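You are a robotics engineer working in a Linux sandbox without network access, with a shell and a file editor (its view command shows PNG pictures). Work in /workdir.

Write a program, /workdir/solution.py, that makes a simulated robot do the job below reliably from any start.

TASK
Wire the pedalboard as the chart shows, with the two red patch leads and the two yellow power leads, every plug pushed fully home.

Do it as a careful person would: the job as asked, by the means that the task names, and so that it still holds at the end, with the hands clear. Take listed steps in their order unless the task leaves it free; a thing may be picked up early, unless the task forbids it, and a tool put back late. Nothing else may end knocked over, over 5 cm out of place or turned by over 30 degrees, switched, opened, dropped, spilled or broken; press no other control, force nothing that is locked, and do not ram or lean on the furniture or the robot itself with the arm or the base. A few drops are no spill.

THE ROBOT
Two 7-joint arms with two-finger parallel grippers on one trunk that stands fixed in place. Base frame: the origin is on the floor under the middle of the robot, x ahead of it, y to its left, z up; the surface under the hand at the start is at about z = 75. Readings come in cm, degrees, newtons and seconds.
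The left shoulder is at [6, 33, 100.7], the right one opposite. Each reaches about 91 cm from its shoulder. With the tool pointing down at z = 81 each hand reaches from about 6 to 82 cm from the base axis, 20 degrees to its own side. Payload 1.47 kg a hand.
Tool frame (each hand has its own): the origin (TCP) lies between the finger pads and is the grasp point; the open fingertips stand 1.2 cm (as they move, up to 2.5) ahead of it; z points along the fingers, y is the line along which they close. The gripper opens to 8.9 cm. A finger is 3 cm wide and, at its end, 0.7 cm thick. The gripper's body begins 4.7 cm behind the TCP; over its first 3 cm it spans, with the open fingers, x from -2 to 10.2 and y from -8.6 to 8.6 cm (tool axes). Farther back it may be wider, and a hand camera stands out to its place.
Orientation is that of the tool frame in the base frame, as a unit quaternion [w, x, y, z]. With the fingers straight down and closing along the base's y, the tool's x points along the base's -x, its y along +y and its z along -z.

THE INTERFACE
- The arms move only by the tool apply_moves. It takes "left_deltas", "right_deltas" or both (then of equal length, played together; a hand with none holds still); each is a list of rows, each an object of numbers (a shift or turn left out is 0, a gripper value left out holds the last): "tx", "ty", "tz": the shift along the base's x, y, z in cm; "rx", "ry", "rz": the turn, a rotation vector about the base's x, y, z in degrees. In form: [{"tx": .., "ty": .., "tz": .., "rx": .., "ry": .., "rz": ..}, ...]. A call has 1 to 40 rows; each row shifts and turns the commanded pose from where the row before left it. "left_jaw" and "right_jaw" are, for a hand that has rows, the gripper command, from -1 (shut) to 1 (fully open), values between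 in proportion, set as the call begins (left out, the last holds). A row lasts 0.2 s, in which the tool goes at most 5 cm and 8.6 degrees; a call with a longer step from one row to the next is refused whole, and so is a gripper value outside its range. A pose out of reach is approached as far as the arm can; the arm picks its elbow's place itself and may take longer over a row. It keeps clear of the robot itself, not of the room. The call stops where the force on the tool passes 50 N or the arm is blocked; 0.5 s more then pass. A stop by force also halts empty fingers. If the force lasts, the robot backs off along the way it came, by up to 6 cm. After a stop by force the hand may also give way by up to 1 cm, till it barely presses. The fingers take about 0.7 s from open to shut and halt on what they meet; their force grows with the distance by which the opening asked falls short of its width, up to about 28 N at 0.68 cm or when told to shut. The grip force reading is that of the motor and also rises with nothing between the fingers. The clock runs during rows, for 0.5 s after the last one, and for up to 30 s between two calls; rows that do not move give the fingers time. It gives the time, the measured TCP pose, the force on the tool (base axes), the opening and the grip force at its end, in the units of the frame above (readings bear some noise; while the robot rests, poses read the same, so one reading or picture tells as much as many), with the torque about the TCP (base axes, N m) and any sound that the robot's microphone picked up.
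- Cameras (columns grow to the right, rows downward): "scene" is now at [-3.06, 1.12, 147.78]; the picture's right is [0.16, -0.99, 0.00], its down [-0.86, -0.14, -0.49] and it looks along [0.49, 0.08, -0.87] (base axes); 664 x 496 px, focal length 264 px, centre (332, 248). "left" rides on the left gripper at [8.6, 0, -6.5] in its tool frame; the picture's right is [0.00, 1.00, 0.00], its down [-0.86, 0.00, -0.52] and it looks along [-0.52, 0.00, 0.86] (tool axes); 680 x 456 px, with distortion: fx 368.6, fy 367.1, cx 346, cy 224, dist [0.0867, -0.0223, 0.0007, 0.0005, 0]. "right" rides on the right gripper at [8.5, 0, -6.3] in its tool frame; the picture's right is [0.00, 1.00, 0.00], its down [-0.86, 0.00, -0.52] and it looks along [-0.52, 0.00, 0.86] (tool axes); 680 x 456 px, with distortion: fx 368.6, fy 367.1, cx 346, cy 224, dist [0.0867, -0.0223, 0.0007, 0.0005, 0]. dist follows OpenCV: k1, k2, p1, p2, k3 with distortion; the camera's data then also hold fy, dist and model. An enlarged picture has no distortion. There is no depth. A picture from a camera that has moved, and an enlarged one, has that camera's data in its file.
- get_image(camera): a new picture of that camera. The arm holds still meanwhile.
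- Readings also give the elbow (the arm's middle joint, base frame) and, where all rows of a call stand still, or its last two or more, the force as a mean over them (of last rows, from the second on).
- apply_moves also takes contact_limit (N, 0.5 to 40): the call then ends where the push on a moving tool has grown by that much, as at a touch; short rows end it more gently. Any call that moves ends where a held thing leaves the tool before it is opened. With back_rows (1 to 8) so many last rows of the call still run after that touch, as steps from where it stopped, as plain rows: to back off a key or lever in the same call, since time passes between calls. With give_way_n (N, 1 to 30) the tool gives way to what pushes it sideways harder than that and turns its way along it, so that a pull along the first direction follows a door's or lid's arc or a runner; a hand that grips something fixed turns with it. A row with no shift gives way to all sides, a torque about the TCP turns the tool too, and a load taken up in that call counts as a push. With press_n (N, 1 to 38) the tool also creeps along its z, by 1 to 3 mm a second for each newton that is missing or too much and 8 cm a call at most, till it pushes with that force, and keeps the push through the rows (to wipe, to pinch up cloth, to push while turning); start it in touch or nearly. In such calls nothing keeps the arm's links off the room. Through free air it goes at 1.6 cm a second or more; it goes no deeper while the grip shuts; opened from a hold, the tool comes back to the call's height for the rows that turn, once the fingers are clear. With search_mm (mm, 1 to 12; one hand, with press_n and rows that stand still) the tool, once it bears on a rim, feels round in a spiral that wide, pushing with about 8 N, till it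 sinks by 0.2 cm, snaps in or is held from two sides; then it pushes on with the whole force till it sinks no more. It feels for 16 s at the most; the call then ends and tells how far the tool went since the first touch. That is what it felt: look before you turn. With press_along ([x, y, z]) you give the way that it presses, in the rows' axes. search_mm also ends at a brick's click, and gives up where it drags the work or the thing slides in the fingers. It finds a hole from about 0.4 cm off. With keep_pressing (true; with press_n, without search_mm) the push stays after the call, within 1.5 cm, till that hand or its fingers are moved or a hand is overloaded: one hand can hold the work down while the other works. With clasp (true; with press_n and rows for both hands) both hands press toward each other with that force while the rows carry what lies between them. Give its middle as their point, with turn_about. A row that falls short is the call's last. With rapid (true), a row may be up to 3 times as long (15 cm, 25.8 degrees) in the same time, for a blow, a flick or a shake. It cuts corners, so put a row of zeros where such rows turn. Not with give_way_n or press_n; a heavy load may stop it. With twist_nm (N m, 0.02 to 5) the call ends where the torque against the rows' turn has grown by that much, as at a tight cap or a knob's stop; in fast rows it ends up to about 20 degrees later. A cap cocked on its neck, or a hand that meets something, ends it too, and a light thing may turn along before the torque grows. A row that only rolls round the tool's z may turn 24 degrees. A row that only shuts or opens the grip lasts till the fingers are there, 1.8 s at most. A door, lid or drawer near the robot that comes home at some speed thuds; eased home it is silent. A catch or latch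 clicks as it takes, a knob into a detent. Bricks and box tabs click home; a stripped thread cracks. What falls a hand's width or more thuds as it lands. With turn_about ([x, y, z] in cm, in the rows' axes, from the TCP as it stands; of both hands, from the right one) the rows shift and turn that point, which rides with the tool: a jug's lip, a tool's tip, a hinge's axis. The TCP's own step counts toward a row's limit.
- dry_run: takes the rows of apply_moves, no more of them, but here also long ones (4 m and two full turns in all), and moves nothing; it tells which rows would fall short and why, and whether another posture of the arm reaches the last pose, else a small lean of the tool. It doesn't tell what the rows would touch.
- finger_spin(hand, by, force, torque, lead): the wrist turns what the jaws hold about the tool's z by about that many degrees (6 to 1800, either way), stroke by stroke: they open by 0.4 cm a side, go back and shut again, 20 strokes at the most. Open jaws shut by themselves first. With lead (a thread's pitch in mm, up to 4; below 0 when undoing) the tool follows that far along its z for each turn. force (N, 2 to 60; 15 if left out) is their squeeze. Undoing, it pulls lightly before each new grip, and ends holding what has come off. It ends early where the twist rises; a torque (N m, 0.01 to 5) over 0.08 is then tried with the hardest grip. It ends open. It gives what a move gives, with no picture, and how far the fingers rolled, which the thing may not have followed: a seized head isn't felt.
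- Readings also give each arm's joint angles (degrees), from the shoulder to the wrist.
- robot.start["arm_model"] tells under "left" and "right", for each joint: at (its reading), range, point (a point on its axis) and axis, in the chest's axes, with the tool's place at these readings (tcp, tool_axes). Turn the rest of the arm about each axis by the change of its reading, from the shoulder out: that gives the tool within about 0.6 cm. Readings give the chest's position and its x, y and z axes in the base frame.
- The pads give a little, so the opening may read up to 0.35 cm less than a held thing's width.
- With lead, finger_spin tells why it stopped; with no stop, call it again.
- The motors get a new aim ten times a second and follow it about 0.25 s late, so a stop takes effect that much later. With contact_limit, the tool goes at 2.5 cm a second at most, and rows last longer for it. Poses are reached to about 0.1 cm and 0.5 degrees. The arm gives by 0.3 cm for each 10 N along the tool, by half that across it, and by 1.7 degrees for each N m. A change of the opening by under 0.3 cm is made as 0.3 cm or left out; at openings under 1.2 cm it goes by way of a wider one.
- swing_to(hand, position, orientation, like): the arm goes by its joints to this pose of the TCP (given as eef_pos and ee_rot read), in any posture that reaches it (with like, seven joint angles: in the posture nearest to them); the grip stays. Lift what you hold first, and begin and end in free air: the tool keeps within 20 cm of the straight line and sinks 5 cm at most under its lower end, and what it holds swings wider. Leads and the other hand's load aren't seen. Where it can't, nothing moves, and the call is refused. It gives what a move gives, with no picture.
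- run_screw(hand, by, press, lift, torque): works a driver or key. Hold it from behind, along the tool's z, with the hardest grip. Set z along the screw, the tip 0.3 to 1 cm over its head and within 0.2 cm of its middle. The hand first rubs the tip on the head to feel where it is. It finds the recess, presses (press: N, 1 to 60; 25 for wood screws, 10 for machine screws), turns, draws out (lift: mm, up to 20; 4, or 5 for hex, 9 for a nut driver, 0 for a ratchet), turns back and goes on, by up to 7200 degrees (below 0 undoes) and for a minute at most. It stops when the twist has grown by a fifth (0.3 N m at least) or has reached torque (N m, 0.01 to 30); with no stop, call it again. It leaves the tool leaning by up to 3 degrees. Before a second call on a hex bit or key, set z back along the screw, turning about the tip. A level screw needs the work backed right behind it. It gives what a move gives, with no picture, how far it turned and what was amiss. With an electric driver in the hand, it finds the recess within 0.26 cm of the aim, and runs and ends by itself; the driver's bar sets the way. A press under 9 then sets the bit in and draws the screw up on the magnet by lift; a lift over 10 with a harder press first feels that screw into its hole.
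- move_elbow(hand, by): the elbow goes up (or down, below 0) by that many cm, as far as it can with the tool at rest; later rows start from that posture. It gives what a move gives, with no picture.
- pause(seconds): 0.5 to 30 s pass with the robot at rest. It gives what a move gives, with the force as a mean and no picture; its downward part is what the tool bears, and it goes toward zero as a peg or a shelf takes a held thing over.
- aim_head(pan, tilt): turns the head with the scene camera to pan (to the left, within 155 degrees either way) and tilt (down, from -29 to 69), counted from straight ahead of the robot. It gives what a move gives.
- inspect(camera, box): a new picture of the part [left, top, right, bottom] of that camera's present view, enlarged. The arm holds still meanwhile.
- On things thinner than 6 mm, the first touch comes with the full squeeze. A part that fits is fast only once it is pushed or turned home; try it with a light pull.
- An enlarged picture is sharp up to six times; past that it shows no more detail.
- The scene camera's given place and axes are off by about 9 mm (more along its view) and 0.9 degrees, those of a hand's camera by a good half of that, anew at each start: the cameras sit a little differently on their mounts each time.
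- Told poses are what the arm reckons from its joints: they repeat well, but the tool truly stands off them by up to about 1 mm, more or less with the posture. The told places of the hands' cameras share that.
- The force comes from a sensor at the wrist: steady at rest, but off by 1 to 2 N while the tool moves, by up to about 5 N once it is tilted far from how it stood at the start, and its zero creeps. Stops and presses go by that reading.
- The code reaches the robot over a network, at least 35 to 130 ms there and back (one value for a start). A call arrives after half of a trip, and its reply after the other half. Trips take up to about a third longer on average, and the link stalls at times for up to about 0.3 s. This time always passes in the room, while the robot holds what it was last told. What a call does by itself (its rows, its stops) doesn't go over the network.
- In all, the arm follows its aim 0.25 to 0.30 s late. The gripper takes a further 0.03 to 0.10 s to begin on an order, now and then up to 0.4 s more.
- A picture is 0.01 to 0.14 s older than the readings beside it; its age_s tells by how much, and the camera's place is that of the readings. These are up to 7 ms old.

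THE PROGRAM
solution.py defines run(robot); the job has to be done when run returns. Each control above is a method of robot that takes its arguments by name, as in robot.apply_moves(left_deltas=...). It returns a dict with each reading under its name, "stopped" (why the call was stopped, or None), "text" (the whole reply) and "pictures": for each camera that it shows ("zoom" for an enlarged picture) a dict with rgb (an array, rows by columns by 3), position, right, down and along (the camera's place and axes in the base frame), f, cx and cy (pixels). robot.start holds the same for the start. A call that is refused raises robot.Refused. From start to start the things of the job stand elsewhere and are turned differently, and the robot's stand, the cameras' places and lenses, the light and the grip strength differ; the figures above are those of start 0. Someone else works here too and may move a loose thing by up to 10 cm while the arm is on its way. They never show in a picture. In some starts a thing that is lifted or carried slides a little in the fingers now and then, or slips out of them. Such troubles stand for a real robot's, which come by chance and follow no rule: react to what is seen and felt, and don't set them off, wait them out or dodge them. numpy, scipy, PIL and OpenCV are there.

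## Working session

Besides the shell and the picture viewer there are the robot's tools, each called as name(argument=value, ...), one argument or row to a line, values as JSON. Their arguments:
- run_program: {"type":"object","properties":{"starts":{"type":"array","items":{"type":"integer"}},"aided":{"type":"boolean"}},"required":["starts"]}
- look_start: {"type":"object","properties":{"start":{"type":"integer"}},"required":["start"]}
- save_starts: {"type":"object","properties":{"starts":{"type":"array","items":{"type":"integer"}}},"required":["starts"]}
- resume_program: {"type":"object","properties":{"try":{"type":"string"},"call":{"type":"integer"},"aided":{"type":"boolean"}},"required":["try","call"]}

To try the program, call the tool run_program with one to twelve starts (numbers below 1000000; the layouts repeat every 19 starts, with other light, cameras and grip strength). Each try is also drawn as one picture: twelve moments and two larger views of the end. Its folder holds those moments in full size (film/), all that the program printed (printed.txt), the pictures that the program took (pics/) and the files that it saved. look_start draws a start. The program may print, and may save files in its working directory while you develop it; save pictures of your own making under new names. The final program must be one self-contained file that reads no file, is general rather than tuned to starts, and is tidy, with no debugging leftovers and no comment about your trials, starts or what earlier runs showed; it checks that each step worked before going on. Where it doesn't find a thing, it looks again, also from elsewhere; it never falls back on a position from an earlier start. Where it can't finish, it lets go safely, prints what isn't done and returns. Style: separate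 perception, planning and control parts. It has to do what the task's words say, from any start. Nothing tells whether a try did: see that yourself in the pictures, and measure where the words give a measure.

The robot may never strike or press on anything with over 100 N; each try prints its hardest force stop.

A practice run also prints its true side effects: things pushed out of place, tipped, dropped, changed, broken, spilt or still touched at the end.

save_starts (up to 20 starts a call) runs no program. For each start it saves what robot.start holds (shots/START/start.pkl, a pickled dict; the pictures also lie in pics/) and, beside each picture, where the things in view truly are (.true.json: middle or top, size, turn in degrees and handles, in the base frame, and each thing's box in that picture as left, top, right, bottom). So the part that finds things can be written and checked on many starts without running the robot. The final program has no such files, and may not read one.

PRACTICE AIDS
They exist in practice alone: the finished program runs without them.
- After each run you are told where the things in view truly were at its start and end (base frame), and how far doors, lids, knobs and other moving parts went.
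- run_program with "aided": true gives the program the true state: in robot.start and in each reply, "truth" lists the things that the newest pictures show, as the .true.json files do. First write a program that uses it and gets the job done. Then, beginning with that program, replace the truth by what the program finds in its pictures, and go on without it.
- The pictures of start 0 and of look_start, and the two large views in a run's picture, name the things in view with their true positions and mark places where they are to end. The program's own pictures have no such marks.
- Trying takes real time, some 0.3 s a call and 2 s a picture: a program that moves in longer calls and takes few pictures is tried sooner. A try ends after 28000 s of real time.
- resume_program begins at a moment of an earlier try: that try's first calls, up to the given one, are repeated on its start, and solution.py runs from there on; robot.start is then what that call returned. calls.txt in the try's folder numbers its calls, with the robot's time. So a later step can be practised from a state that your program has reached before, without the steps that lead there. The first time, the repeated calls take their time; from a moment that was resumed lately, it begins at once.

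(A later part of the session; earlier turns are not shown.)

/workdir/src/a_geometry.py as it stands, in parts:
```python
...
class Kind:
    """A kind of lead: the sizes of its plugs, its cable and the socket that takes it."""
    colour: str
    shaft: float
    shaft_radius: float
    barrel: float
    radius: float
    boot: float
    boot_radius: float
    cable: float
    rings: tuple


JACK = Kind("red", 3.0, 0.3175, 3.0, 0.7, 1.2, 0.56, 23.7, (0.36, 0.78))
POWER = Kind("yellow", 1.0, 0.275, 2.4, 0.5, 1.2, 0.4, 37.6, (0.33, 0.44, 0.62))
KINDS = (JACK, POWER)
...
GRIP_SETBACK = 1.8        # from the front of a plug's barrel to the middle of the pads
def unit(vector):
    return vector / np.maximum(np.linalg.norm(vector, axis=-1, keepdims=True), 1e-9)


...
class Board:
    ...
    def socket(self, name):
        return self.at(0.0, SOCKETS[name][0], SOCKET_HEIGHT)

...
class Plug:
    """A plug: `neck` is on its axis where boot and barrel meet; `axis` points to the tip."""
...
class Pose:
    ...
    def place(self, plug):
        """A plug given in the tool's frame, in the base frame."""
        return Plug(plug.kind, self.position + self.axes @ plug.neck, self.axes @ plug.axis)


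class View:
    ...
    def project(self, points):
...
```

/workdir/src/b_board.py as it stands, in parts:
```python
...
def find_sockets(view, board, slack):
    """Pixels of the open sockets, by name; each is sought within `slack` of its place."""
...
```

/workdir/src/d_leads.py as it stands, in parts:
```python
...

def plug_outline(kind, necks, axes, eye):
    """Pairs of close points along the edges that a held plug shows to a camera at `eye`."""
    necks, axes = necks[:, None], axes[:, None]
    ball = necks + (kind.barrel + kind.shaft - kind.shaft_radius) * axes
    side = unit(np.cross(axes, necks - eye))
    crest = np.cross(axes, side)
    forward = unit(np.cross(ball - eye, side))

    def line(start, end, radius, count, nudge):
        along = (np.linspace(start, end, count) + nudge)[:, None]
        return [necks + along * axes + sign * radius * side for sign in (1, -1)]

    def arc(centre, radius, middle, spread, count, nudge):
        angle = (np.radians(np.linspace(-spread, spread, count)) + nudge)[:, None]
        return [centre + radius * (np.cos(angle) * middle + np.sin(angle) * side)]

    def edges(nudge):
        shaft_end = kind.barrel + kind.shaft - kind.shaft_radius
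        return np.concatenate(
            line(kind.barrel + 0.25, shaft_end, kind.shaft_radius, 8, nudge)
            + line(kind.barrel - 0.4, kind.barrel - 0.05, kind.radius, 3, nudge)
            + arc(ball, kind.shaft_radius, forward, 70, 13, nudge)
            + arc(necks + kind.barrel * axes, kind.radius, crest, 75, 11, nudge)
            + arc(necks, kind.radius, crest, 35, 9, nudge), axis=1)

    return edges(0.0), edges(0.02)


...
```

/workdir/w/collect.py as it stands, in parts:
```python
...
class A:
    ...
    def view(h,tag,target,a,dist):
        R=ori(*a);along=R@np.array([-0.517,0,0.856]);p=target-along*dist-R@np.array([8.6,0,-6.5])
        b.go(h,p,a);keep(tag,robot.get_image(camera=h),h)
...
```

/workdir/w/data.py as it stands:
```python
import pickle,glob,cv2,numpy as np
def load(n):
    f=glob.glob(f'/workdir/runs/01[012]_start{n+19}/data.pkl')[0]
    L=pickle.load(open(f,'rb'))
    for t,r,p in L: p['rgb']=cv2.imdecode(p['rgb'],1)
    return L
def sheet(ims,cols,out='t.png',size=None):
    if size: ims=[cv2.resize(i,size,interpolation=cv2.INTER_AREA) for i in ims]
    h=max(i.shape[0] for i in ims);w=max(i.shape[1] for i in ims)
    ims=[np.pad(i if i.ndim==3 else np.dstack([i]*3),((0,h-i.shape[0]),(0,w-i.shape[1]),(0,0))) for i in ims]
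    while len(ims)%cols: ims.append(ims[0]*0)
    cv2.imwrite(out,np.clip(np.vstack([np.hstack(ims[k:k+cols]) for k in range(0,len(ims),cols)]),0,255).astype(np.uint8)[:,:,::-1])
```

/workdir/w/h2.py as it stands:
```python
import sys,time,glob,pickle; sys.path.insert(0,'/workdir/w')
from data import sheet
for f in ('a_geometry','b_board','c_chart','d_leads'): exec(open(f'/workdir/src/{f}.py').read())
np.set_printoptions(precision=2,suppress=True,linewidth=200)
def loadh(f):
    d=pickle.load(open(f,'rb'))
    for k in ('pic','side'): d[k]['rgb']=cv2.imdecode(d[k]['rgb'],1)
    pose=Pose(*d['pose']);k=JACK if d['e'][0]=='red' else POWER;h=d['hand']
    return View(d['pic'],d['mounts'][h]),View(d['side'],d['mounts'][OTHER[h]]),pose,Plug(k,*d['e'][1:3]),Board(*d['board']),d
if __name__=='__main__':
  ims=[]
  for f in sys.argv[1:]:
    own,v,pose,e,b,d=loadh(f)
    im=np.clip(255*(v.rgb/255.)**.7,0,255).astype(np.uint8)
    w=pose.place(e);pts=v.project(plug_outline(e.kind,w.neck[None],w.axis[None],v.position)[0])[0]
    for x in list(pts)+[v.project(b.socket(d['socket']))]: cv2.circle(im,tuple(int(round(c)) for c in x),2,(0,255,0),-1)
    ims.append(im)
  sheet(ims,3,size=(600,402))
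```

View /workdir/w/t.png

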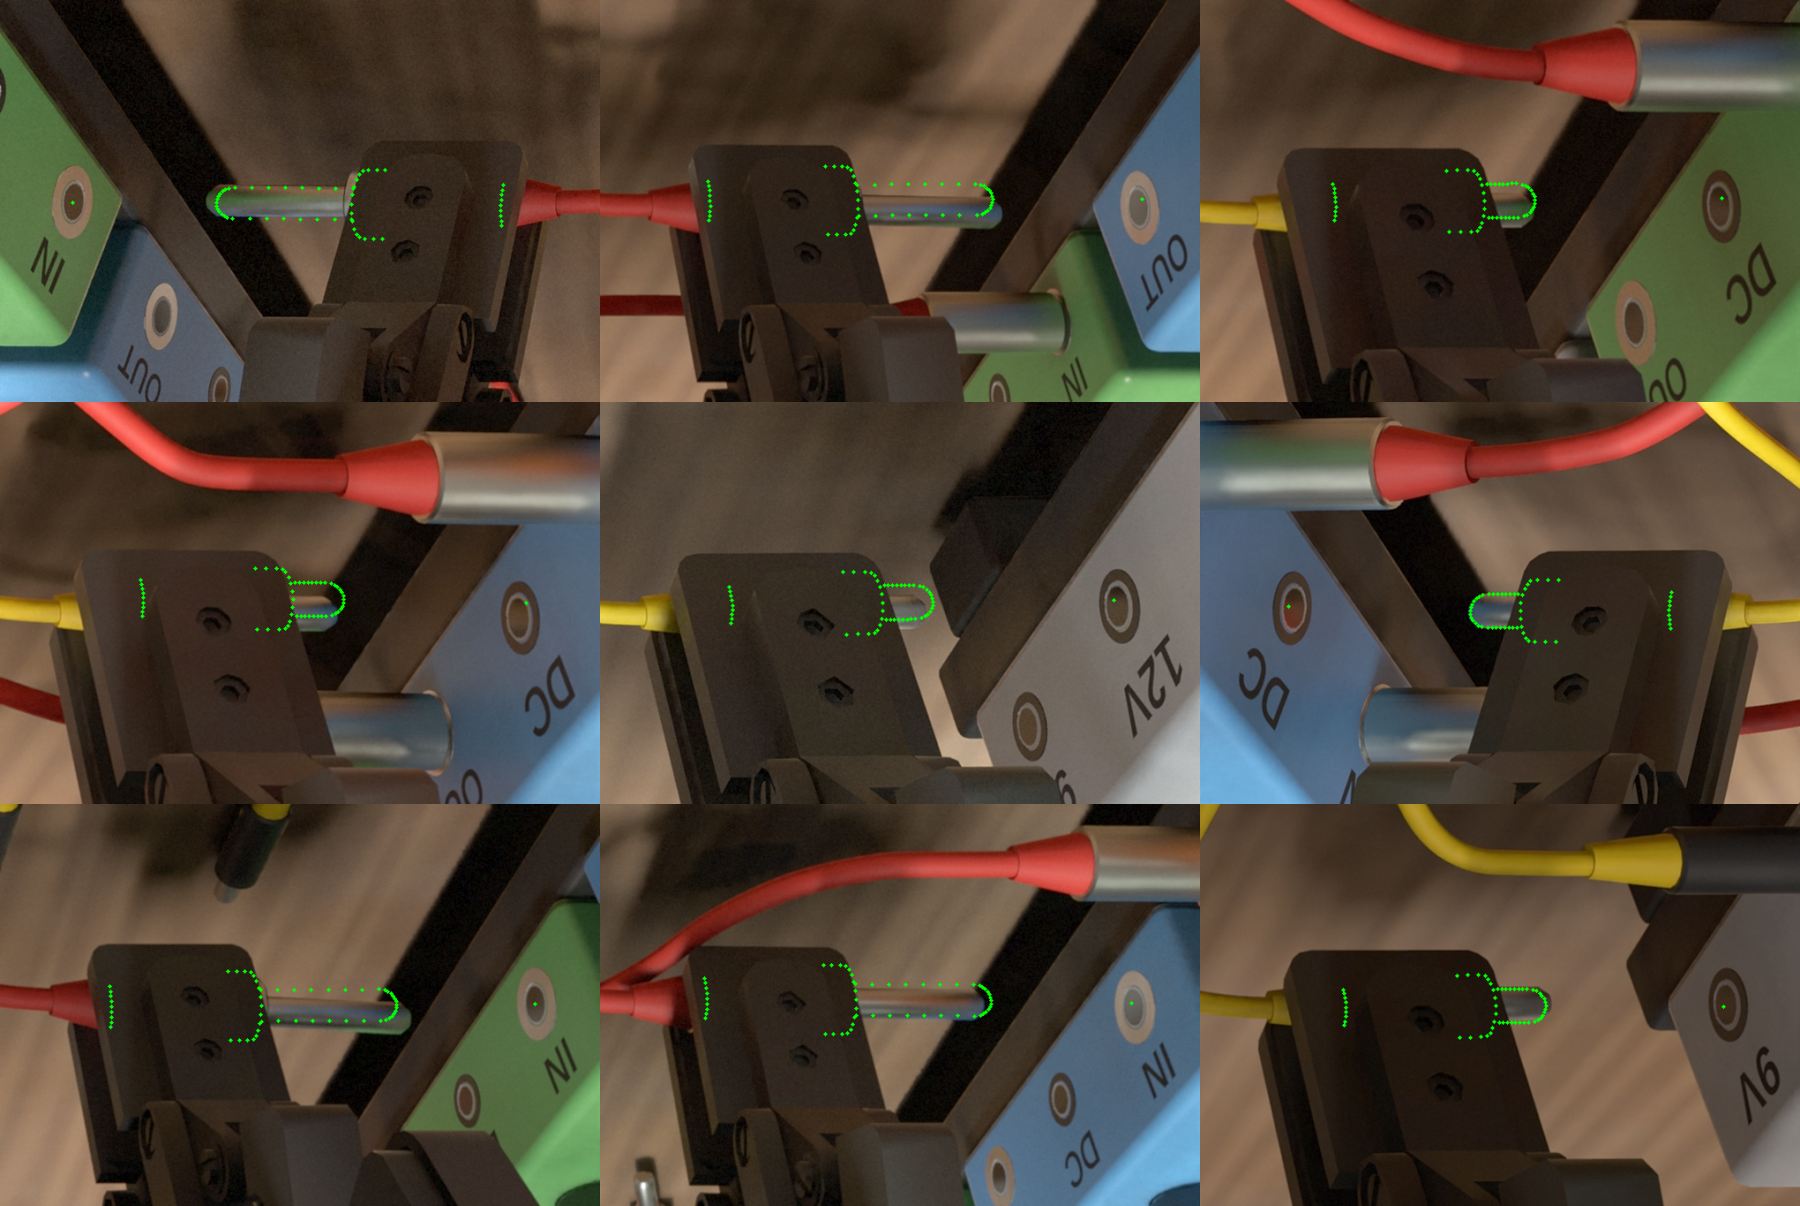

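```bash
cd /workdir && python3 - <<'E'
D='src/d_leads.py'; s=open(D).read()
a=s.index('def plug_outline')
s=s[:a]+'''def plug_outline(kind, necks, axes, eye, nudge=0.0):
    """Points along the edges that a held plug shows from the side, moved along them by `nudge`."""
    necks, axes = necks[:, None], axes[:, None]
    ball = kind.barrel + kind.shaft - kind.shaft_radius
    side = unit(np.cross(axes, necks - eye))
    forward = unit(np.cross(necks + ball * axes - eye, side))

    def flanks(start, end, radii, count):
        share = np.linspace(0, 1, count)[:, None] + nudge
        middle = necks + (start + share * (end - start)) * axes
        radius = radii[0] + share * (radii[1] - radii[0])
        return [middle + radius * side, middle - radius * side]

    def arc(along, radius, middle, spread, count):
        angle = np.radians(np.linspace(-spread, spread, count))[:, None] + nudge
        return [necks + along * axes + radius * (np.cos(angle) * middle + np.sin(angle) * side)]

    waist = (kind.boot_radius + kind.boot_end) / 2
    return np.concatenate(
        flanks(kind.barrel + 0.3, ball, [kind.shaft_radius] * 2, 10)
        + arc(ball, kind.shaft_radius, forward, 75, 13)
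        + flanks(-kind.boot / 2, -kind.boot, (waist, kind.boot_end), 4)
        + arc(-kind.boot, kind.boot_end, np.cross(axes, side), 60, 5)
        + flanks(-kind.boot - 0.1, -kind.boot - 0.6, [kind.cable_radius] * 2, 4), axis=1)


def held_plug(view, offset, pose, expected):
    """Fit the plug in a hand's fingers to a picture from the side, and give the fit's strength.

    Both plugs are in the tool's frame, where the pads leave it free to slide and to pitch.
    `offset` is how far, in pixels, things show from where they are reckoned to be.
    """
    kind, scale = expected.kind, view.focal[0] / np.linalg.norm(pose.position - view.position)
    smooth = cv2.GaussianBlur(np.sqrt(view.rgb.astype(np.float32) + 4), (0, 0), 0.03 * scale)
    gx, gy = (cv2.Sobel(smooth, -1, *order) * scale / 400 for order in ((1, 0), (0, 1)))
    norm = (gx * gx + gy * gy).sum(-1) ** 0.85 + 0.02
    even, odd = (gx * gx - gy * gy).sum(-1) / norm, (2 * gx * gy).sum(-1) / norm
    lever = kind.barrel - GRIP_SETBACK

    def plugs(changes):
        axes = Rotation.from_euler("y", changes[:, 2:], degrees=True).apply(expected.axis)
        return expected.at(lever) + changes[:, [0, 0, 1]] * [1, 0, 1] - lever * axes, axes

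    def strength(changes):
        necks, axes = plugs(changes)
        necks, axes = pose.position + necks @ pose.axes.T, axes @ pose.axes.T
        here, on = (view.project(plug_outline(kind, necks, axes, view.position, nudge)) + offset
                    for nudge in (0.0, 0.02))
        angle = 2 * np.arctan2(on[..., 0] - here[..., 0], here[..., 1] - on[..., 1])
        at = [here[..., 1], here[..., 0]]
        return (ndimage.map_coordinates(even, at, order=1) * np.cos(angle)
                + ndimage.map_coordinates(odd, at, order=1) * np.sin(angle)).mean(1)

    play = np.array([0.6, 0.45, 9.0])
    random = np.random.default_rng(0)
    changes = random.normal(size=(9000, 3)) * play * random.uniform(0.2, 1.3, (9000, 1))
    for shrink in 0.2 * 0.6 ** np.arange(6):
        merit = strength(changes) - 0.03 * np.log1p(((changes / (0.5 * play)) ** 2).sum(1))
        best = changes[np.argsort(-merit)[:80]]
        changes = np.r_[best, best.repeat(12, axis=0) + random.normal(size=(960, 3)) * play * shrink]
    necks, axes = plugs(best[:1])
    return Plug(kind, necks[0], axes[0]), strength(best[:1])[0]


'''
open(D,'w').write(s)
A='src/a_geometry.py'; s=open(A).read()
s=s.replace("    boot_radius: float\n    cable: float\n","    boot_radius: float\n    boot_end: float\n    cable: float\n    cable_radius: float\n")
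s=s.replace("0.56, 23.7, (","0.56, 0.29, 23.7, 0.22, (").replace("0.4, 37.6, (","0.4, 0.23, 37.6, 0.17, (")
open(A,'w').write(s)
E
cd w; cat > h3.py <<'E'
from h2 import *
ims=[];R={JACK:[],POWER:[]}
rng=np.random.default_rng(1)
for f in sorted(glob.glob(sys.argv[1])):
    own,v,pose,e,b,d=loadh(f)
    found=find_sockets(v,b,0.5);nm=d['socket']
    off=found[nm]-v.project(b.socket(nm)) if nm in found else np.zeros(2)
    t0=time.time();p,s=held_plug(v,off,pose,e);dt=time.time()-t0
    sh=rng.uniform(-1,1,3)*[.8,.5,10]
    e2=Plug(e.kind,e.neck+sh[[0,0,1]]*[1,0,1],Rotation.from_euler('y',sh[2],degrees=True).apply(e.axis))
    p2,s2=held_plug(v,off,pose,e2)
    w=pose.place(p);T=d['truth']
    if T: err=(np.array(T['centre'])-(w.tip+w.tail)/2)@pose.axes*np.sign(e.axis[0]);dp=np.degrees(np.arcsin(w.axis[2]))-(T['tilt']-90)
    else: err,dp=np.zeros(3),0
    row=[s,*err,dp,np.linalg.norm(p2.tip-p.tip)];R[e.kind].append(row)
    if nm not in found or s<.55 or abs(err).max()>.25 or abs(dp)>2.5 or row[-1]>.1:
        print(f[-22:],nm,nm in found,'s %.2f'%s,err,'dp %.1f'%dp,'again %.2f %.2f'%(row[-1],s2),'dtip',p.tip-e.tip)
        im=np.clip(255*(v.rgb/255.)**.7,0,255).astype(np.uint8)
        for x in v.project(plug_outline(e.kind,w.neck[None],w.axis[None],v.position)[0])+off: cv2.circle(im,tuple(int(round(c)) for c in x),2,(0,255,0),-1)
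        ims.append(im)
for k in R: print(k.colour,len(R[k]),'mean',np.mean(R[k],0),'sd',np.std(R[k],0),'min',np.min(R[k],0),dt)
if ims: sheet(ims[:9],3,size=(600,402))
E
python3 h3.py '../runs/015_*/held*.pkl'
```

```text
015_start57/held05.pkl delay DC True s 0.53 [-0.03  0.01 -0.04] dp -0.2 again 0.00 0.53 dtip [-0.01  0.   -0.06]
015_start57/held08.pkl supply 9V False s 0.55 [ 0.24 -0.06  0.23] dp -0.1 again 0.01 0.55 dtip [-0.18  0.   -0.33]
015_start64/held06.pkl supply 12V True s 0.40 [-0.25  0.08 -0.1 ] dp 0.3 again 0.00 0.40 dtip [-0.08  0.   -0.11]
red 32 mean [ 0.77 -0.01 -0.   -0.02  0.05  0.  ] sd [0.05 0.05 0.05 0.06 0.31 0.  ] min [ 0.64 -0.12 -0.08 -0.13 -0.6   0.  ] 0.18176579475402832
yellow 16 mean [ 0.66 -0.01 -0.01  0.01 -0.19  0.  ] sd [0.12 0.1  0.04 0.09 0.32 0.  ] min [ 0.4  -0.25 -0.07 -0.12 -0.69  0.  ] 0.18176579475402832
```

```bash
cd /workdir && ls -la . src w | head -120 && wc -l src/*.py w/debug.py && cat build.sh && cat src/a_geometry.py
```

```text
.:
total 112
drwxr-xr-x  9 agent agent  4096 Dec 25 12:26 .
drwxr-xr-x 22 root  root   4096 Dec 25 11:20 ..
drwxr-xr-x  2 agent agent  4096 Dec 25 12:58 __pycache__
-rwxr-xr-x  1 agent agent   163 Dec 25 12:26 build.sh
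drwxr-xr-x  2 agent agent  4096 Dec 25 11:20 pics
drwxr-xr-x 45 agent agent  4096 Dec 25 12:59 runs
drwxr-xr-x 21 agent agent  4096 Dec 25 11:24 shots
-rw-r--r--  1 agent agent 72075 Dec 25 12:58 solution.py
drwxr-xr-x  2 agent agent  4096 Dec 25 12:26 src
drwxr-xr-x  3 agent agent  4096 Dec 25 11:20 start0
drwxr-xr-x  2 agent agent  4096 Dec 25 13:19 w

src:
total 80
drwxr-xr-x 2 agent agent  4096 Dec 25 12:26 .
drwxr-xr-x 9 agent agent  4096 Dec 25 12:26 ..
-rw-r--r-- 1 agent agent  7840 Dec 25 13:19 a_geometry.py
-rw-r--r-- 1 agent agent  6683 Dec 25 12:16 b_board.py
-rw-r--r-- 1 agent agent  2870 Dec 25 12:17 c_chart.py
-rw-r--r-- 1 agent agent 16984 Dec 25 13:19 d_leads.py
-rw-r--r-- 1 agent agent 15457 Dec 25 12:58 e_plan.py
-rw-r--r-- 1 agent agent 16192 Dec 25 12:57 f_control.py

w:
total 12880
drwxr-xr-x 2 agent agent    4096 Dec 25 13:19 .
drwxr-xr-x 9 agent agent    4096 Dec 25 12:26 ..
-rw-r--r-- 1 agent agent    6369 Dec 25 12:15 cal19.pkl
-rw-r--r-- 1 agent agent     723 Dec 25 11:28 cam.py
-rw-r--r-- 1 agent agent    1152 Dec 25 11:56 coarse.py
-rw-r--r-- 1 agent agent    6204 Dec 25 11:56 collect.py
-rw-r--r-- 1 agent agent     691 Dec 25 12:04 data.py
-rw-r--r-- 1 agent agent    6236 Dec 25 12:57 debug.py
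-rw-r--r-- 1 agent agent    1201 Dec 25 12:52 h1.py
-rw-r--r-- 1 agent agent     977 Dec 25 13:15 h2.py
-rw-r--r-- 1 agent agent    1367 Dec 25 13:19 h3.py
-rw-r--r-- 1 agent agent     310 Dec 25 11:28 kin.py
-rw-r--r-- 1 agent agent    1059 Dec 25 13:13 lay.py
-rwxr-xr-x 1 agent agent     273 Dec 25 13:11 lg.sh
-rw-r--r-- 1 agent agent    1124 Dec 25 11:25 lib0.py
-rw-r--r-- 1 agent agent    1922 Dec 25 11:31 lib1.py
-rw-r--r-- 1 agent agent 2042365 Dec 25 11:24 m0.png
-rw-r--r-- 1 agent agent 1779108 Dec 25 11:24 m1.png
-rw-r--r-- 1 agent agent 2012728 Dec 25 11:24 m2.png
-rw-r--r-- 1 agent agent 1834466 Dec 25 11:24 m3.png
-rw-r--r-- 1 agent agent 1446839 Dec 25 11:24 m4.png
-rw-r--r-- 1 agent agent     876 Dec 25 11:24 mont.py
-rw-r--r-- 1 agent agent    1443 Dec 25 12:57 p1.py
-rw-r--r-- 1 agent agent  907577 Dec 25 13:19 t.png
-rw-r--r-- 1 agent agent     780 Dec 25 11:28 t1.py
-rw-r--r-- 1 agent agent  673656 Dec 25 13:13 t2.png
-rw-r--r-- 1 agent agent    3294 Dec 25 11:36 t2.py
-rw-r--r-- 1 agent agent     479 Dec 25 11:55 t3.py
-rw-r--r-- 1 agent agent     500 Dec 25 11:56 t4.py
-rw-r--r-- 1 agent agent    1267 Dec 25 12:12 t5.py
-rw-r--r-- 1 agent agent    1062 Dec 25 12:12 t6.py
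-rw-r--r-- 1 agent agent     443 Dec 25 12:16 t7.py
-rw-r--r-- 1 agent agent    1830 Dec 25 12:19 t8.py
-rw-r--r-- 1 agent agent     862 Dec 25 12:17 t9.py
-rw-r--r-- 1 agent agent 1211380 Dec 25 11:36 t_left.png
-rw-r--r-- 1 agent agent 1138216 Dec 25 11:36 t_right.png
-rw-r--r-- 1 agent agent     615 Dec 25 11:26 tile.py
  228 src/a_geometry.py
  142 src/b_board.py
   60 src/c_chart.py
  331 src/d_leads.py
  326 src/e_plan.py
  353 src/f_control.py
   90 w/debug.py
 1530 total
#!/bin/bash
cd /workdir; cat src/[a-f]_*.py > solution.py
[ "$1" = final ] || cat w/debug.py >> solution.py
python3 -m py_compile solution.py && wc -l solution.py
"""Wire a pedalboard as its chart shows, with two red patch leads and two yellow power leads.

The file has four parts: geometry, perception (pictures to facts), planning (facts to the next
step) and control (steps to motions). Lengths are in cm, angles in degrees, forces in newtons.
"""
import itertools
from dataclasses import dataclass, field, replace

import cv2
import numpy as np
from scipy import ndimage, optimize, sparse
from scipy.sparse import csgraph
from scipy.spatial.transform import Rotation

# ======================================================================================
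# Geometry: the parts of the job, frames and cameras
# ======================================================================================

UP = np.array([0.0, 0.0, 1.0])
HANDS = ("left", "right")
SIDE = {"left": 1, "right": -1}
OTHER = {"left": "right", "right": "left"}
TABLE_Z = 75.0


@dataclass(frozen=True)
class Kind:
    """A kind of lead: the sizes of its plugs, its cable and the socket that takes it."""
    colour: str
    shaft: float
    shaft_radius: float
    barrel: float
    radius: float
    boot: float
    boot_radius: float
    boot_end: float
    cable: float
    cable_radius: float
    rings: tuple


JACK = Kind("red", 3.0, 0.3175, 3.0, 0.7, 1.2, 0.56, 0.29, 23.7, 0.22, (0.36, 0.78))
POWER = Kind("yellow", 1.0, 0.275, 2.4, 0.5, 1.2, 0.4, 0.23, 37.6, 0.17, (0.33, 0.44, 0.62))
KINDS = (JACK, POWER)

# Sockets from left to right: place along the board's front (left is positive) and kind.
SOCKETS = {
    "fuzz IN": (22.4, JACK), "fuzz OUT": (14.8, JACK),
    "chorus IN": (10.0, JACK), "chorus DC": (6.2, POWER), "chorus OUT": (2.4, JACK),
    "delay IN": (-2.4, JACK), "delay DC": (-6.2, POWER), "delay OUT": (-10.0, JACK),
    "supply 18V": (-14.8, POWER), "supply 12V": (-18.6, POWER), "supply 9V": (-22.4, POWER),
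}
SOCKET_HEIGHT = 5.4
PEDAL_PITCH = 12.4
PEDAL_HEIGHT = 8.0
KNOB_HEIGHT = 9.4
BOARD_HALF_LENGTH = 25.4
BOARD_DEPTH = 12.2

CAMERA = np.array([8.6, 0.0, -6.5])     # in the tool's frame
FINGER_REACH = 2.52       # from the TCP to the tips of nearly shut fingers
FINGER_HALF_WIDTH = 1.5
FINGER_THICKNESS = 0.7
GRIP_SETBACK = 1.8        # from the front of a plug's barrel to the middle of the pads


def unit(vector):
    return vector / np.maximum(np.linalg.norm(vector, axis=-1, keepdims=True), 1e-9)


def heading(yaw, pitch=0.0):
    """Unit vector with that compass angle and that rise."""
    yaw, pitch = np.radians(np.broadcast_arrays(yaw, pitch))
    return np.stack([np.cos(yaw) * np.cos(pitch), np.sin(yaw) * np.cos(pitch), np.sin(pitch)], -1)


def yaw_of(vector):
    return np.degrees(np.arctan2(vector[..., 1], vector[..., 0]))


def wrap(angle):
    return (angle + 180.0) % 360.0 - 180.0


def gap(a, b):
    """Level distance between points."""
    return np.linalg.norm(a[..., :2] - b[..., :2], axis=-1)


@dataclass(frozen=True)
class Board:
    """The board's frame: u runs out of its front, v to the left, h up from the table."""
    x: float
    y: float
    table: float
    yaw: float

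    @property
    def inward(self):
        return heading(self.yaw)

    def at(self, u, v, h=0.0):
        u, v, h = (np.asarray(c, float)[..., None] for c in (u, v, h))
        origin = np.array([self.x, self.y, self.table])
        return origin - u * self.inward + v * heading(self.yaw + 90) + h * UP

    def local(self, points):
        axes = np.array([-self.inward, heading(self.yaw + 90), UP])
        return (points - np.array([self.x, self.y, self.table])) @ axes.T

    def socket(self, name):
        return self.at(0.0, SOCKETS[name][0], SOCKET_HEIGHT)

    def moved_from(self, other):
        return max(gap(self.at(0, v), other.at(0, v)) for v in (-22.0, 22.0))


@dataclass(frozen=True, eq=False)
class Plug:
    """A plug: `neck` is on its axis where boot and barrel meet; `axis` points to the tip."""
    kind: Kind
    neck: np.ndarray
    axis: np.ndarray
    socket: str = None

    def at(self, along):
        return self.neck + np.asarray(along, float)[..., None] * self.axis

    @property
    def tip(self):
        return self.at(self.kind.barrel + self.kind.shaft)

    @property
    def tail(self):
        return self.at(-self.kind.boot)


@dataclass(eq=False)
class Lead:
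    """A lead: its plugs as far as seen, and its cable from the first of them on."""
    kind: Kind
    plugs: list
    cable: np.ndarray

    @property
    def sockets(self):
        return [plug.socket for plug in self.plugs if plug.socket]

    def cable_from(self, plug):
        return self.cable if plug is self.plugs[0] else self.cable[::-1]


@dataclass(frozen=True, eq=False)
class Pose:
    """A tool pose, fingers down: the hand's camera stands out along `yaw`, raised by `tilt`.

    The yaw counts whole turns, as the wrist does.
    """
    position: np.ndarray
    yaw: float
    tilt: float = 0.0
    lean: float = 0.0

    @property
    def axes(self):
        turn = Rotation.from_euler("ZXY", [self.yaw, self.lean, -self.tilt], degrees=True)
        return turn.as_matrix() @ np.diag([1.0, -1.0, -1.0])

    def shifted(self, shift):
        return replace(self, position=self.position + shift)

    def at_height(self, z):
        return self.shifted(UP * (z - self.position[2]))

    def place(self, plug):
        """A plug given in the tool's frame, in the base frame."""
        return Plug(plug.kind, self.position + self.axes @ plug.neck, self.axes @ plug.axis)


class View:
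    """A picture with its camera; `mount` is the camera's shift and turn from its told pose."""

    def __init__(self, picture, mount=np.zeros(6)):
        self.picture = picture
        self.rgb = picture["rgb"]
        axes = np.array([picture["right"], picture["down"], picture["along"]], float).T
        self.position = np.array(picture["position"], float) + axes @ mount[:3]
        self.axes = axes @ Rotation.from_rotvec(mount[3:], degrees=True).as_matrix()
        self.focal = np.array([picture["f"], picture.get("fy", picture["f"])], float)
        self.centre = np.array([picture["cx"], picture["cy"]], float)
        self.distortion = picture.get("dist", (0.0,) * 5)
        self.size = np.array(self.rgb.shape[1::-1])

    def project(self, points):
        local = (points - self.position) @ self.axes
        depth = np.maximum(local[..., 2], 1e-3)
        x, y = np.clip(local[..., 0] / depth, -1.8, 1.8), np.clip(local[..., 1] / depth, -1.8, 1.8)
        k1, k2, p1, p2, k3 = self.distortion
        r = x * x + y * y
        gain = 1 + r * (k1 + r * (k2 + r * k3))
        bent = [x * gain + 2 * p1 * x * y + p2 * (r + 2 * x * x),
                y * gain + 2 * p2 * x * y + p1 * (r + 2 * y * y)]
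        return np.stack(bent, -1) * self.focal + self.centre

    def margin(self, points):
        """How far inside the picture the points fall, in pixels."""
        pixels = self.project(points)
        return np.minimum(pixels, self.size - 1 - pixels).min(-1)

    def sample(self, points):
        """The colours seen at a two-dimensional grid of points."""
        pixels = self.project(points).astype(np.float32)
        colours = cv2.remap(self.rgb.astype(np.float32), pixels[..., 0], pixels[..., 1],
                            cv2.INTER_CUBIC, borderMode=cv2.BORDER_REPLICATE)
        return np.clip(colours, 0, 255)

    def box(self, points):
        """The part of the picture that holds the points."""
        pixels = self.project(np.reshape(points, (-1, 3)))
        low = np.clip(pixels.min(0), 0, self.size - 20)
        return [int(c) for c in np.r_[low, np.clip(pixels.max(0), low + 20, self.size)]]

    def onto(self, points, z):
        """Where the lines of sight through the points meet the level plane at z."""
        rays = points - self.position
        return self.position + rays * ((z - self.position[2]) / rays[..., 2:])
```

```bash
cd /workdir && cat src/b_board.py
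```

```text
# ======================================================================================
# Perception: the board, its sockets and the cameras' mounts
# ======================================================================================

def white_balanced(rgb):
    """The picture with its palest bright parts made neutral."""
    rgb = rgb.astype(np.float32)
    paleness = rgb.min(-1)
    white = np.median(rgb[paleness >= np.percentile(paleness, 96)], axis=0) + 1
    return rgb * (200 / white)


def colour_blobs(rgb, least):
    """Masks of the orange, blue and green patches of a picture, one list for each colour."""
    hue, saturation, value = cv2.split(cv2.cvtColor(white_balanced(rgb), cv2.COLOR_RGB2HSV))
    blobs = []
    for low, high, rich in ((12, 40, 0.68), (185, 230, 0.33), (85, 160, 0.3)):
        mask = (hue > low) & (hue < high) & (saturation > rich) & (value > 45)
        labels, count = ndimage.label(ndimage.binary_opening(mask, np.ones((3, 3))))
        sizes = np.bincount(labels.ravel(), minlength=count + 1)
        blobs.append([labels == k for k in range(1, count + 1) if sizes[k] >= least])
    return blobs


def find_board(view):
    """The rough pose of the board from its row of orange, blue and green pedals, or None."""
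    step = 0.25
    x, y = np.meshgrid(np.arange(90, 20, -step), np.arange(70, -70, -step), indexing="ij")
    plane = np.dstack([x, y, np.full_like(x, TABLE_Z + PEDAL_HEIGHT)])
    top = view.sample(plane) * (view.margin(plane) > 0)[..., None]
    middles = [[np.array(cv2.minAreaRect(plane[blob][:, :2].astype(np.float32))[0])
                for blob in blobs if blob.sum() * step ** 2 < 200]
               for blobs in colour_blobs(top, 40 / step ** 2)]
    rows = [(orange, blue, green) for orange, blue, green in itertools.product(*middles)
            if abs(gap(orange, green) - 2 * PEDAL_PITCH) + gap(orange + green, 2 * blue) < 4.5]
    if not rows:
        return None
    orange, blue, green = min(rows, key=lambda row: row[1][0])
    yaw = wrap(yaw_of(orange - green) - 90)
    middle = Board(*(orange + blue + green) / 3, TABLE_Z, yaw)
    return Board(*middle.at(3.3, -PEDAL_PITCH / 2), yaw)


def ring_scores(image, step):
    """For each kind of socket, how well its rings fit round each pixel (-1 to 1)."""
    smooth = cv2.GaussianBlur(np.sqrt(image + 4), (0, 0), 1.0)
    gx, gy = cv2.Sobel(smooth, -1, 1, 0) / 8, cv2.Sobel(smooth, -1, 0, 1) / 8
    even, odd = (gx * gx - gy * gy).sum(-1), (2 * gx * gy).sum(-1)
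    norm = np.hypot(even, odd) + 0.01
    reach = int(0.9 / step)
    y, x = np.mgrid[-reach:reach + 1, -reach:reach + 1]
    radius, angle = np.hypot(x, y), np.arctan2(y, x)
    scores = {}
    for kind in KINDS:
        weight = sum(np.exp(-0.5 * (radius - ring / step) ** 2) / ring for ring in kind.rings)
        weight /= weight.sum()
        scores[kind] = (cv2.filter2D(even / norm, -1, weight * np.cos(2 * angle))
                        + cv2.filter2D(odd / norm, -1, weight * np.sin(2 * angle)))
    return scores


def find_rings(view, board, slack):
    """The sockets seen on the board's front, each as its kind and v + ih from the row's middle."""
    step = 0.03
    v = np.arange(-24 - slack, 24 + slack, step)
    h = np.arange(-1.2 - slack, 1.2 + slack, step)
    front = board.at(0.0, v[None, :], SOCKET_HEIGHT + h[:, None])
    scores = ring_scores(view.sample(front), step)
    best = np.maximum(scores[JACK], scores[POWER]) * (view.margin(front) > 10)
    labels, _ = ndimage.label(best > 0.55)
    rings = []
    for rows, columns in ndimage.find_objects(labels):
        peak = best[rows, columns]
        if peak.max() > 0.68:
            i, j = ndimage.center_of_mass(np.maximum(peak - 0.8 * peak.max(), 0))
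            kind = max(KINDS, key=lambda k: scores[k][rows, columns].max())
            rings.append((kind, complex(v[columns.start] + j * step, h[rows.start] + i * step)))
    return rings


def find_sockets(view, board, slack):
    """Pixels of the open sockets, by name; each is sought within `slack` of its place."""
    matches = [(name, place, seen) for kind, seen in find_rings(view, board, slack)
               for name, (place, wanted) in SOCKETS.items()
               if kind is wanted and abs(seen - place) < slack]
    if slack > 1:
        rows = [[]]
        for (_, place_a, a), (_, place_b, b) in itertools.combinations(matches, 2):
            if abs(place_a - place_b) > 4 and abs((a - b) / (place_a - place_b) - 1) < 0.16:
                scale = (a - b) / (place_a - place_b)
                rows.append([m for m in matches if abs(a + scale * (m[1] - place_a) - m[2]) < 0.35])
        matches = max(rows, key=lambda row: sum(1 - 0.02 * abs(m[2] - m[1]) for m in row))
        matches = matches if len(matches) >= 4 else []
    return {name: view.project(board.at(0.0, seen.real, SOCKET_HEIGHT + seen.imag))
            for name, _, seen in matches}


def socket_misses(sightings, board, mount):
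    """Errors of (picture, socket pixels) pairs against a board pose, in mm at the socket."""
    misses = [np.zeros((0, 2))]
    for picture, found in sightings:
        if found:
            view = View(picture, mount)
            points = np.array([board.socket(name) for name in found])
            scale = 10 * np.linalg.norm(points - view.position, axis=1)[:, None] / view.focal
            misses.append((view.project(points) - list(found.values())) * scale)
    return np.concatenate(misses)


@dataclass
class Fit:
    """A board pose and camera mount, with the number of socket sightings that bear them out."""
    board: Board
    mount: np.ndarray
    support: int


def fit_sockets(pictures, board, mount, board_play, mount_play, slacks):
    """Fit the board pose and a camera's mount to the sockets in that camera's pictures.

    The two plays say how far each number may be expected to lie from the value given.
    """
    start = np.r_[board.x, board.y, board.table, board.yaw, mount]
    play = np.r_[board_play, mount_play]
    change = np.zeros(10)

    def unpack(change):
        values = start + change * play
        return Board(*values[:4]), values[4:]

    for slack in slacks:
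        board, mount = unpack(change)
        sightings = [(p, find_sockets(View(p, mount), board, slack)) for p in pictures]
        for outlier in (3 * slack, 0.3):
            change = optimize.least_squares(
                lambda c: np.r_[socket_misses(sightings, *unpack(c)).ravel(), 0.15 * c],
                change, loss="cauchy", f_scale=outlier).x
    board, mount = unpack(change)
    misses = np.linalg.norm(socket_misses(sightings, board, mount), axis=1)
    return Fit(board, mount, int((misses < 0.7).sum()))
```

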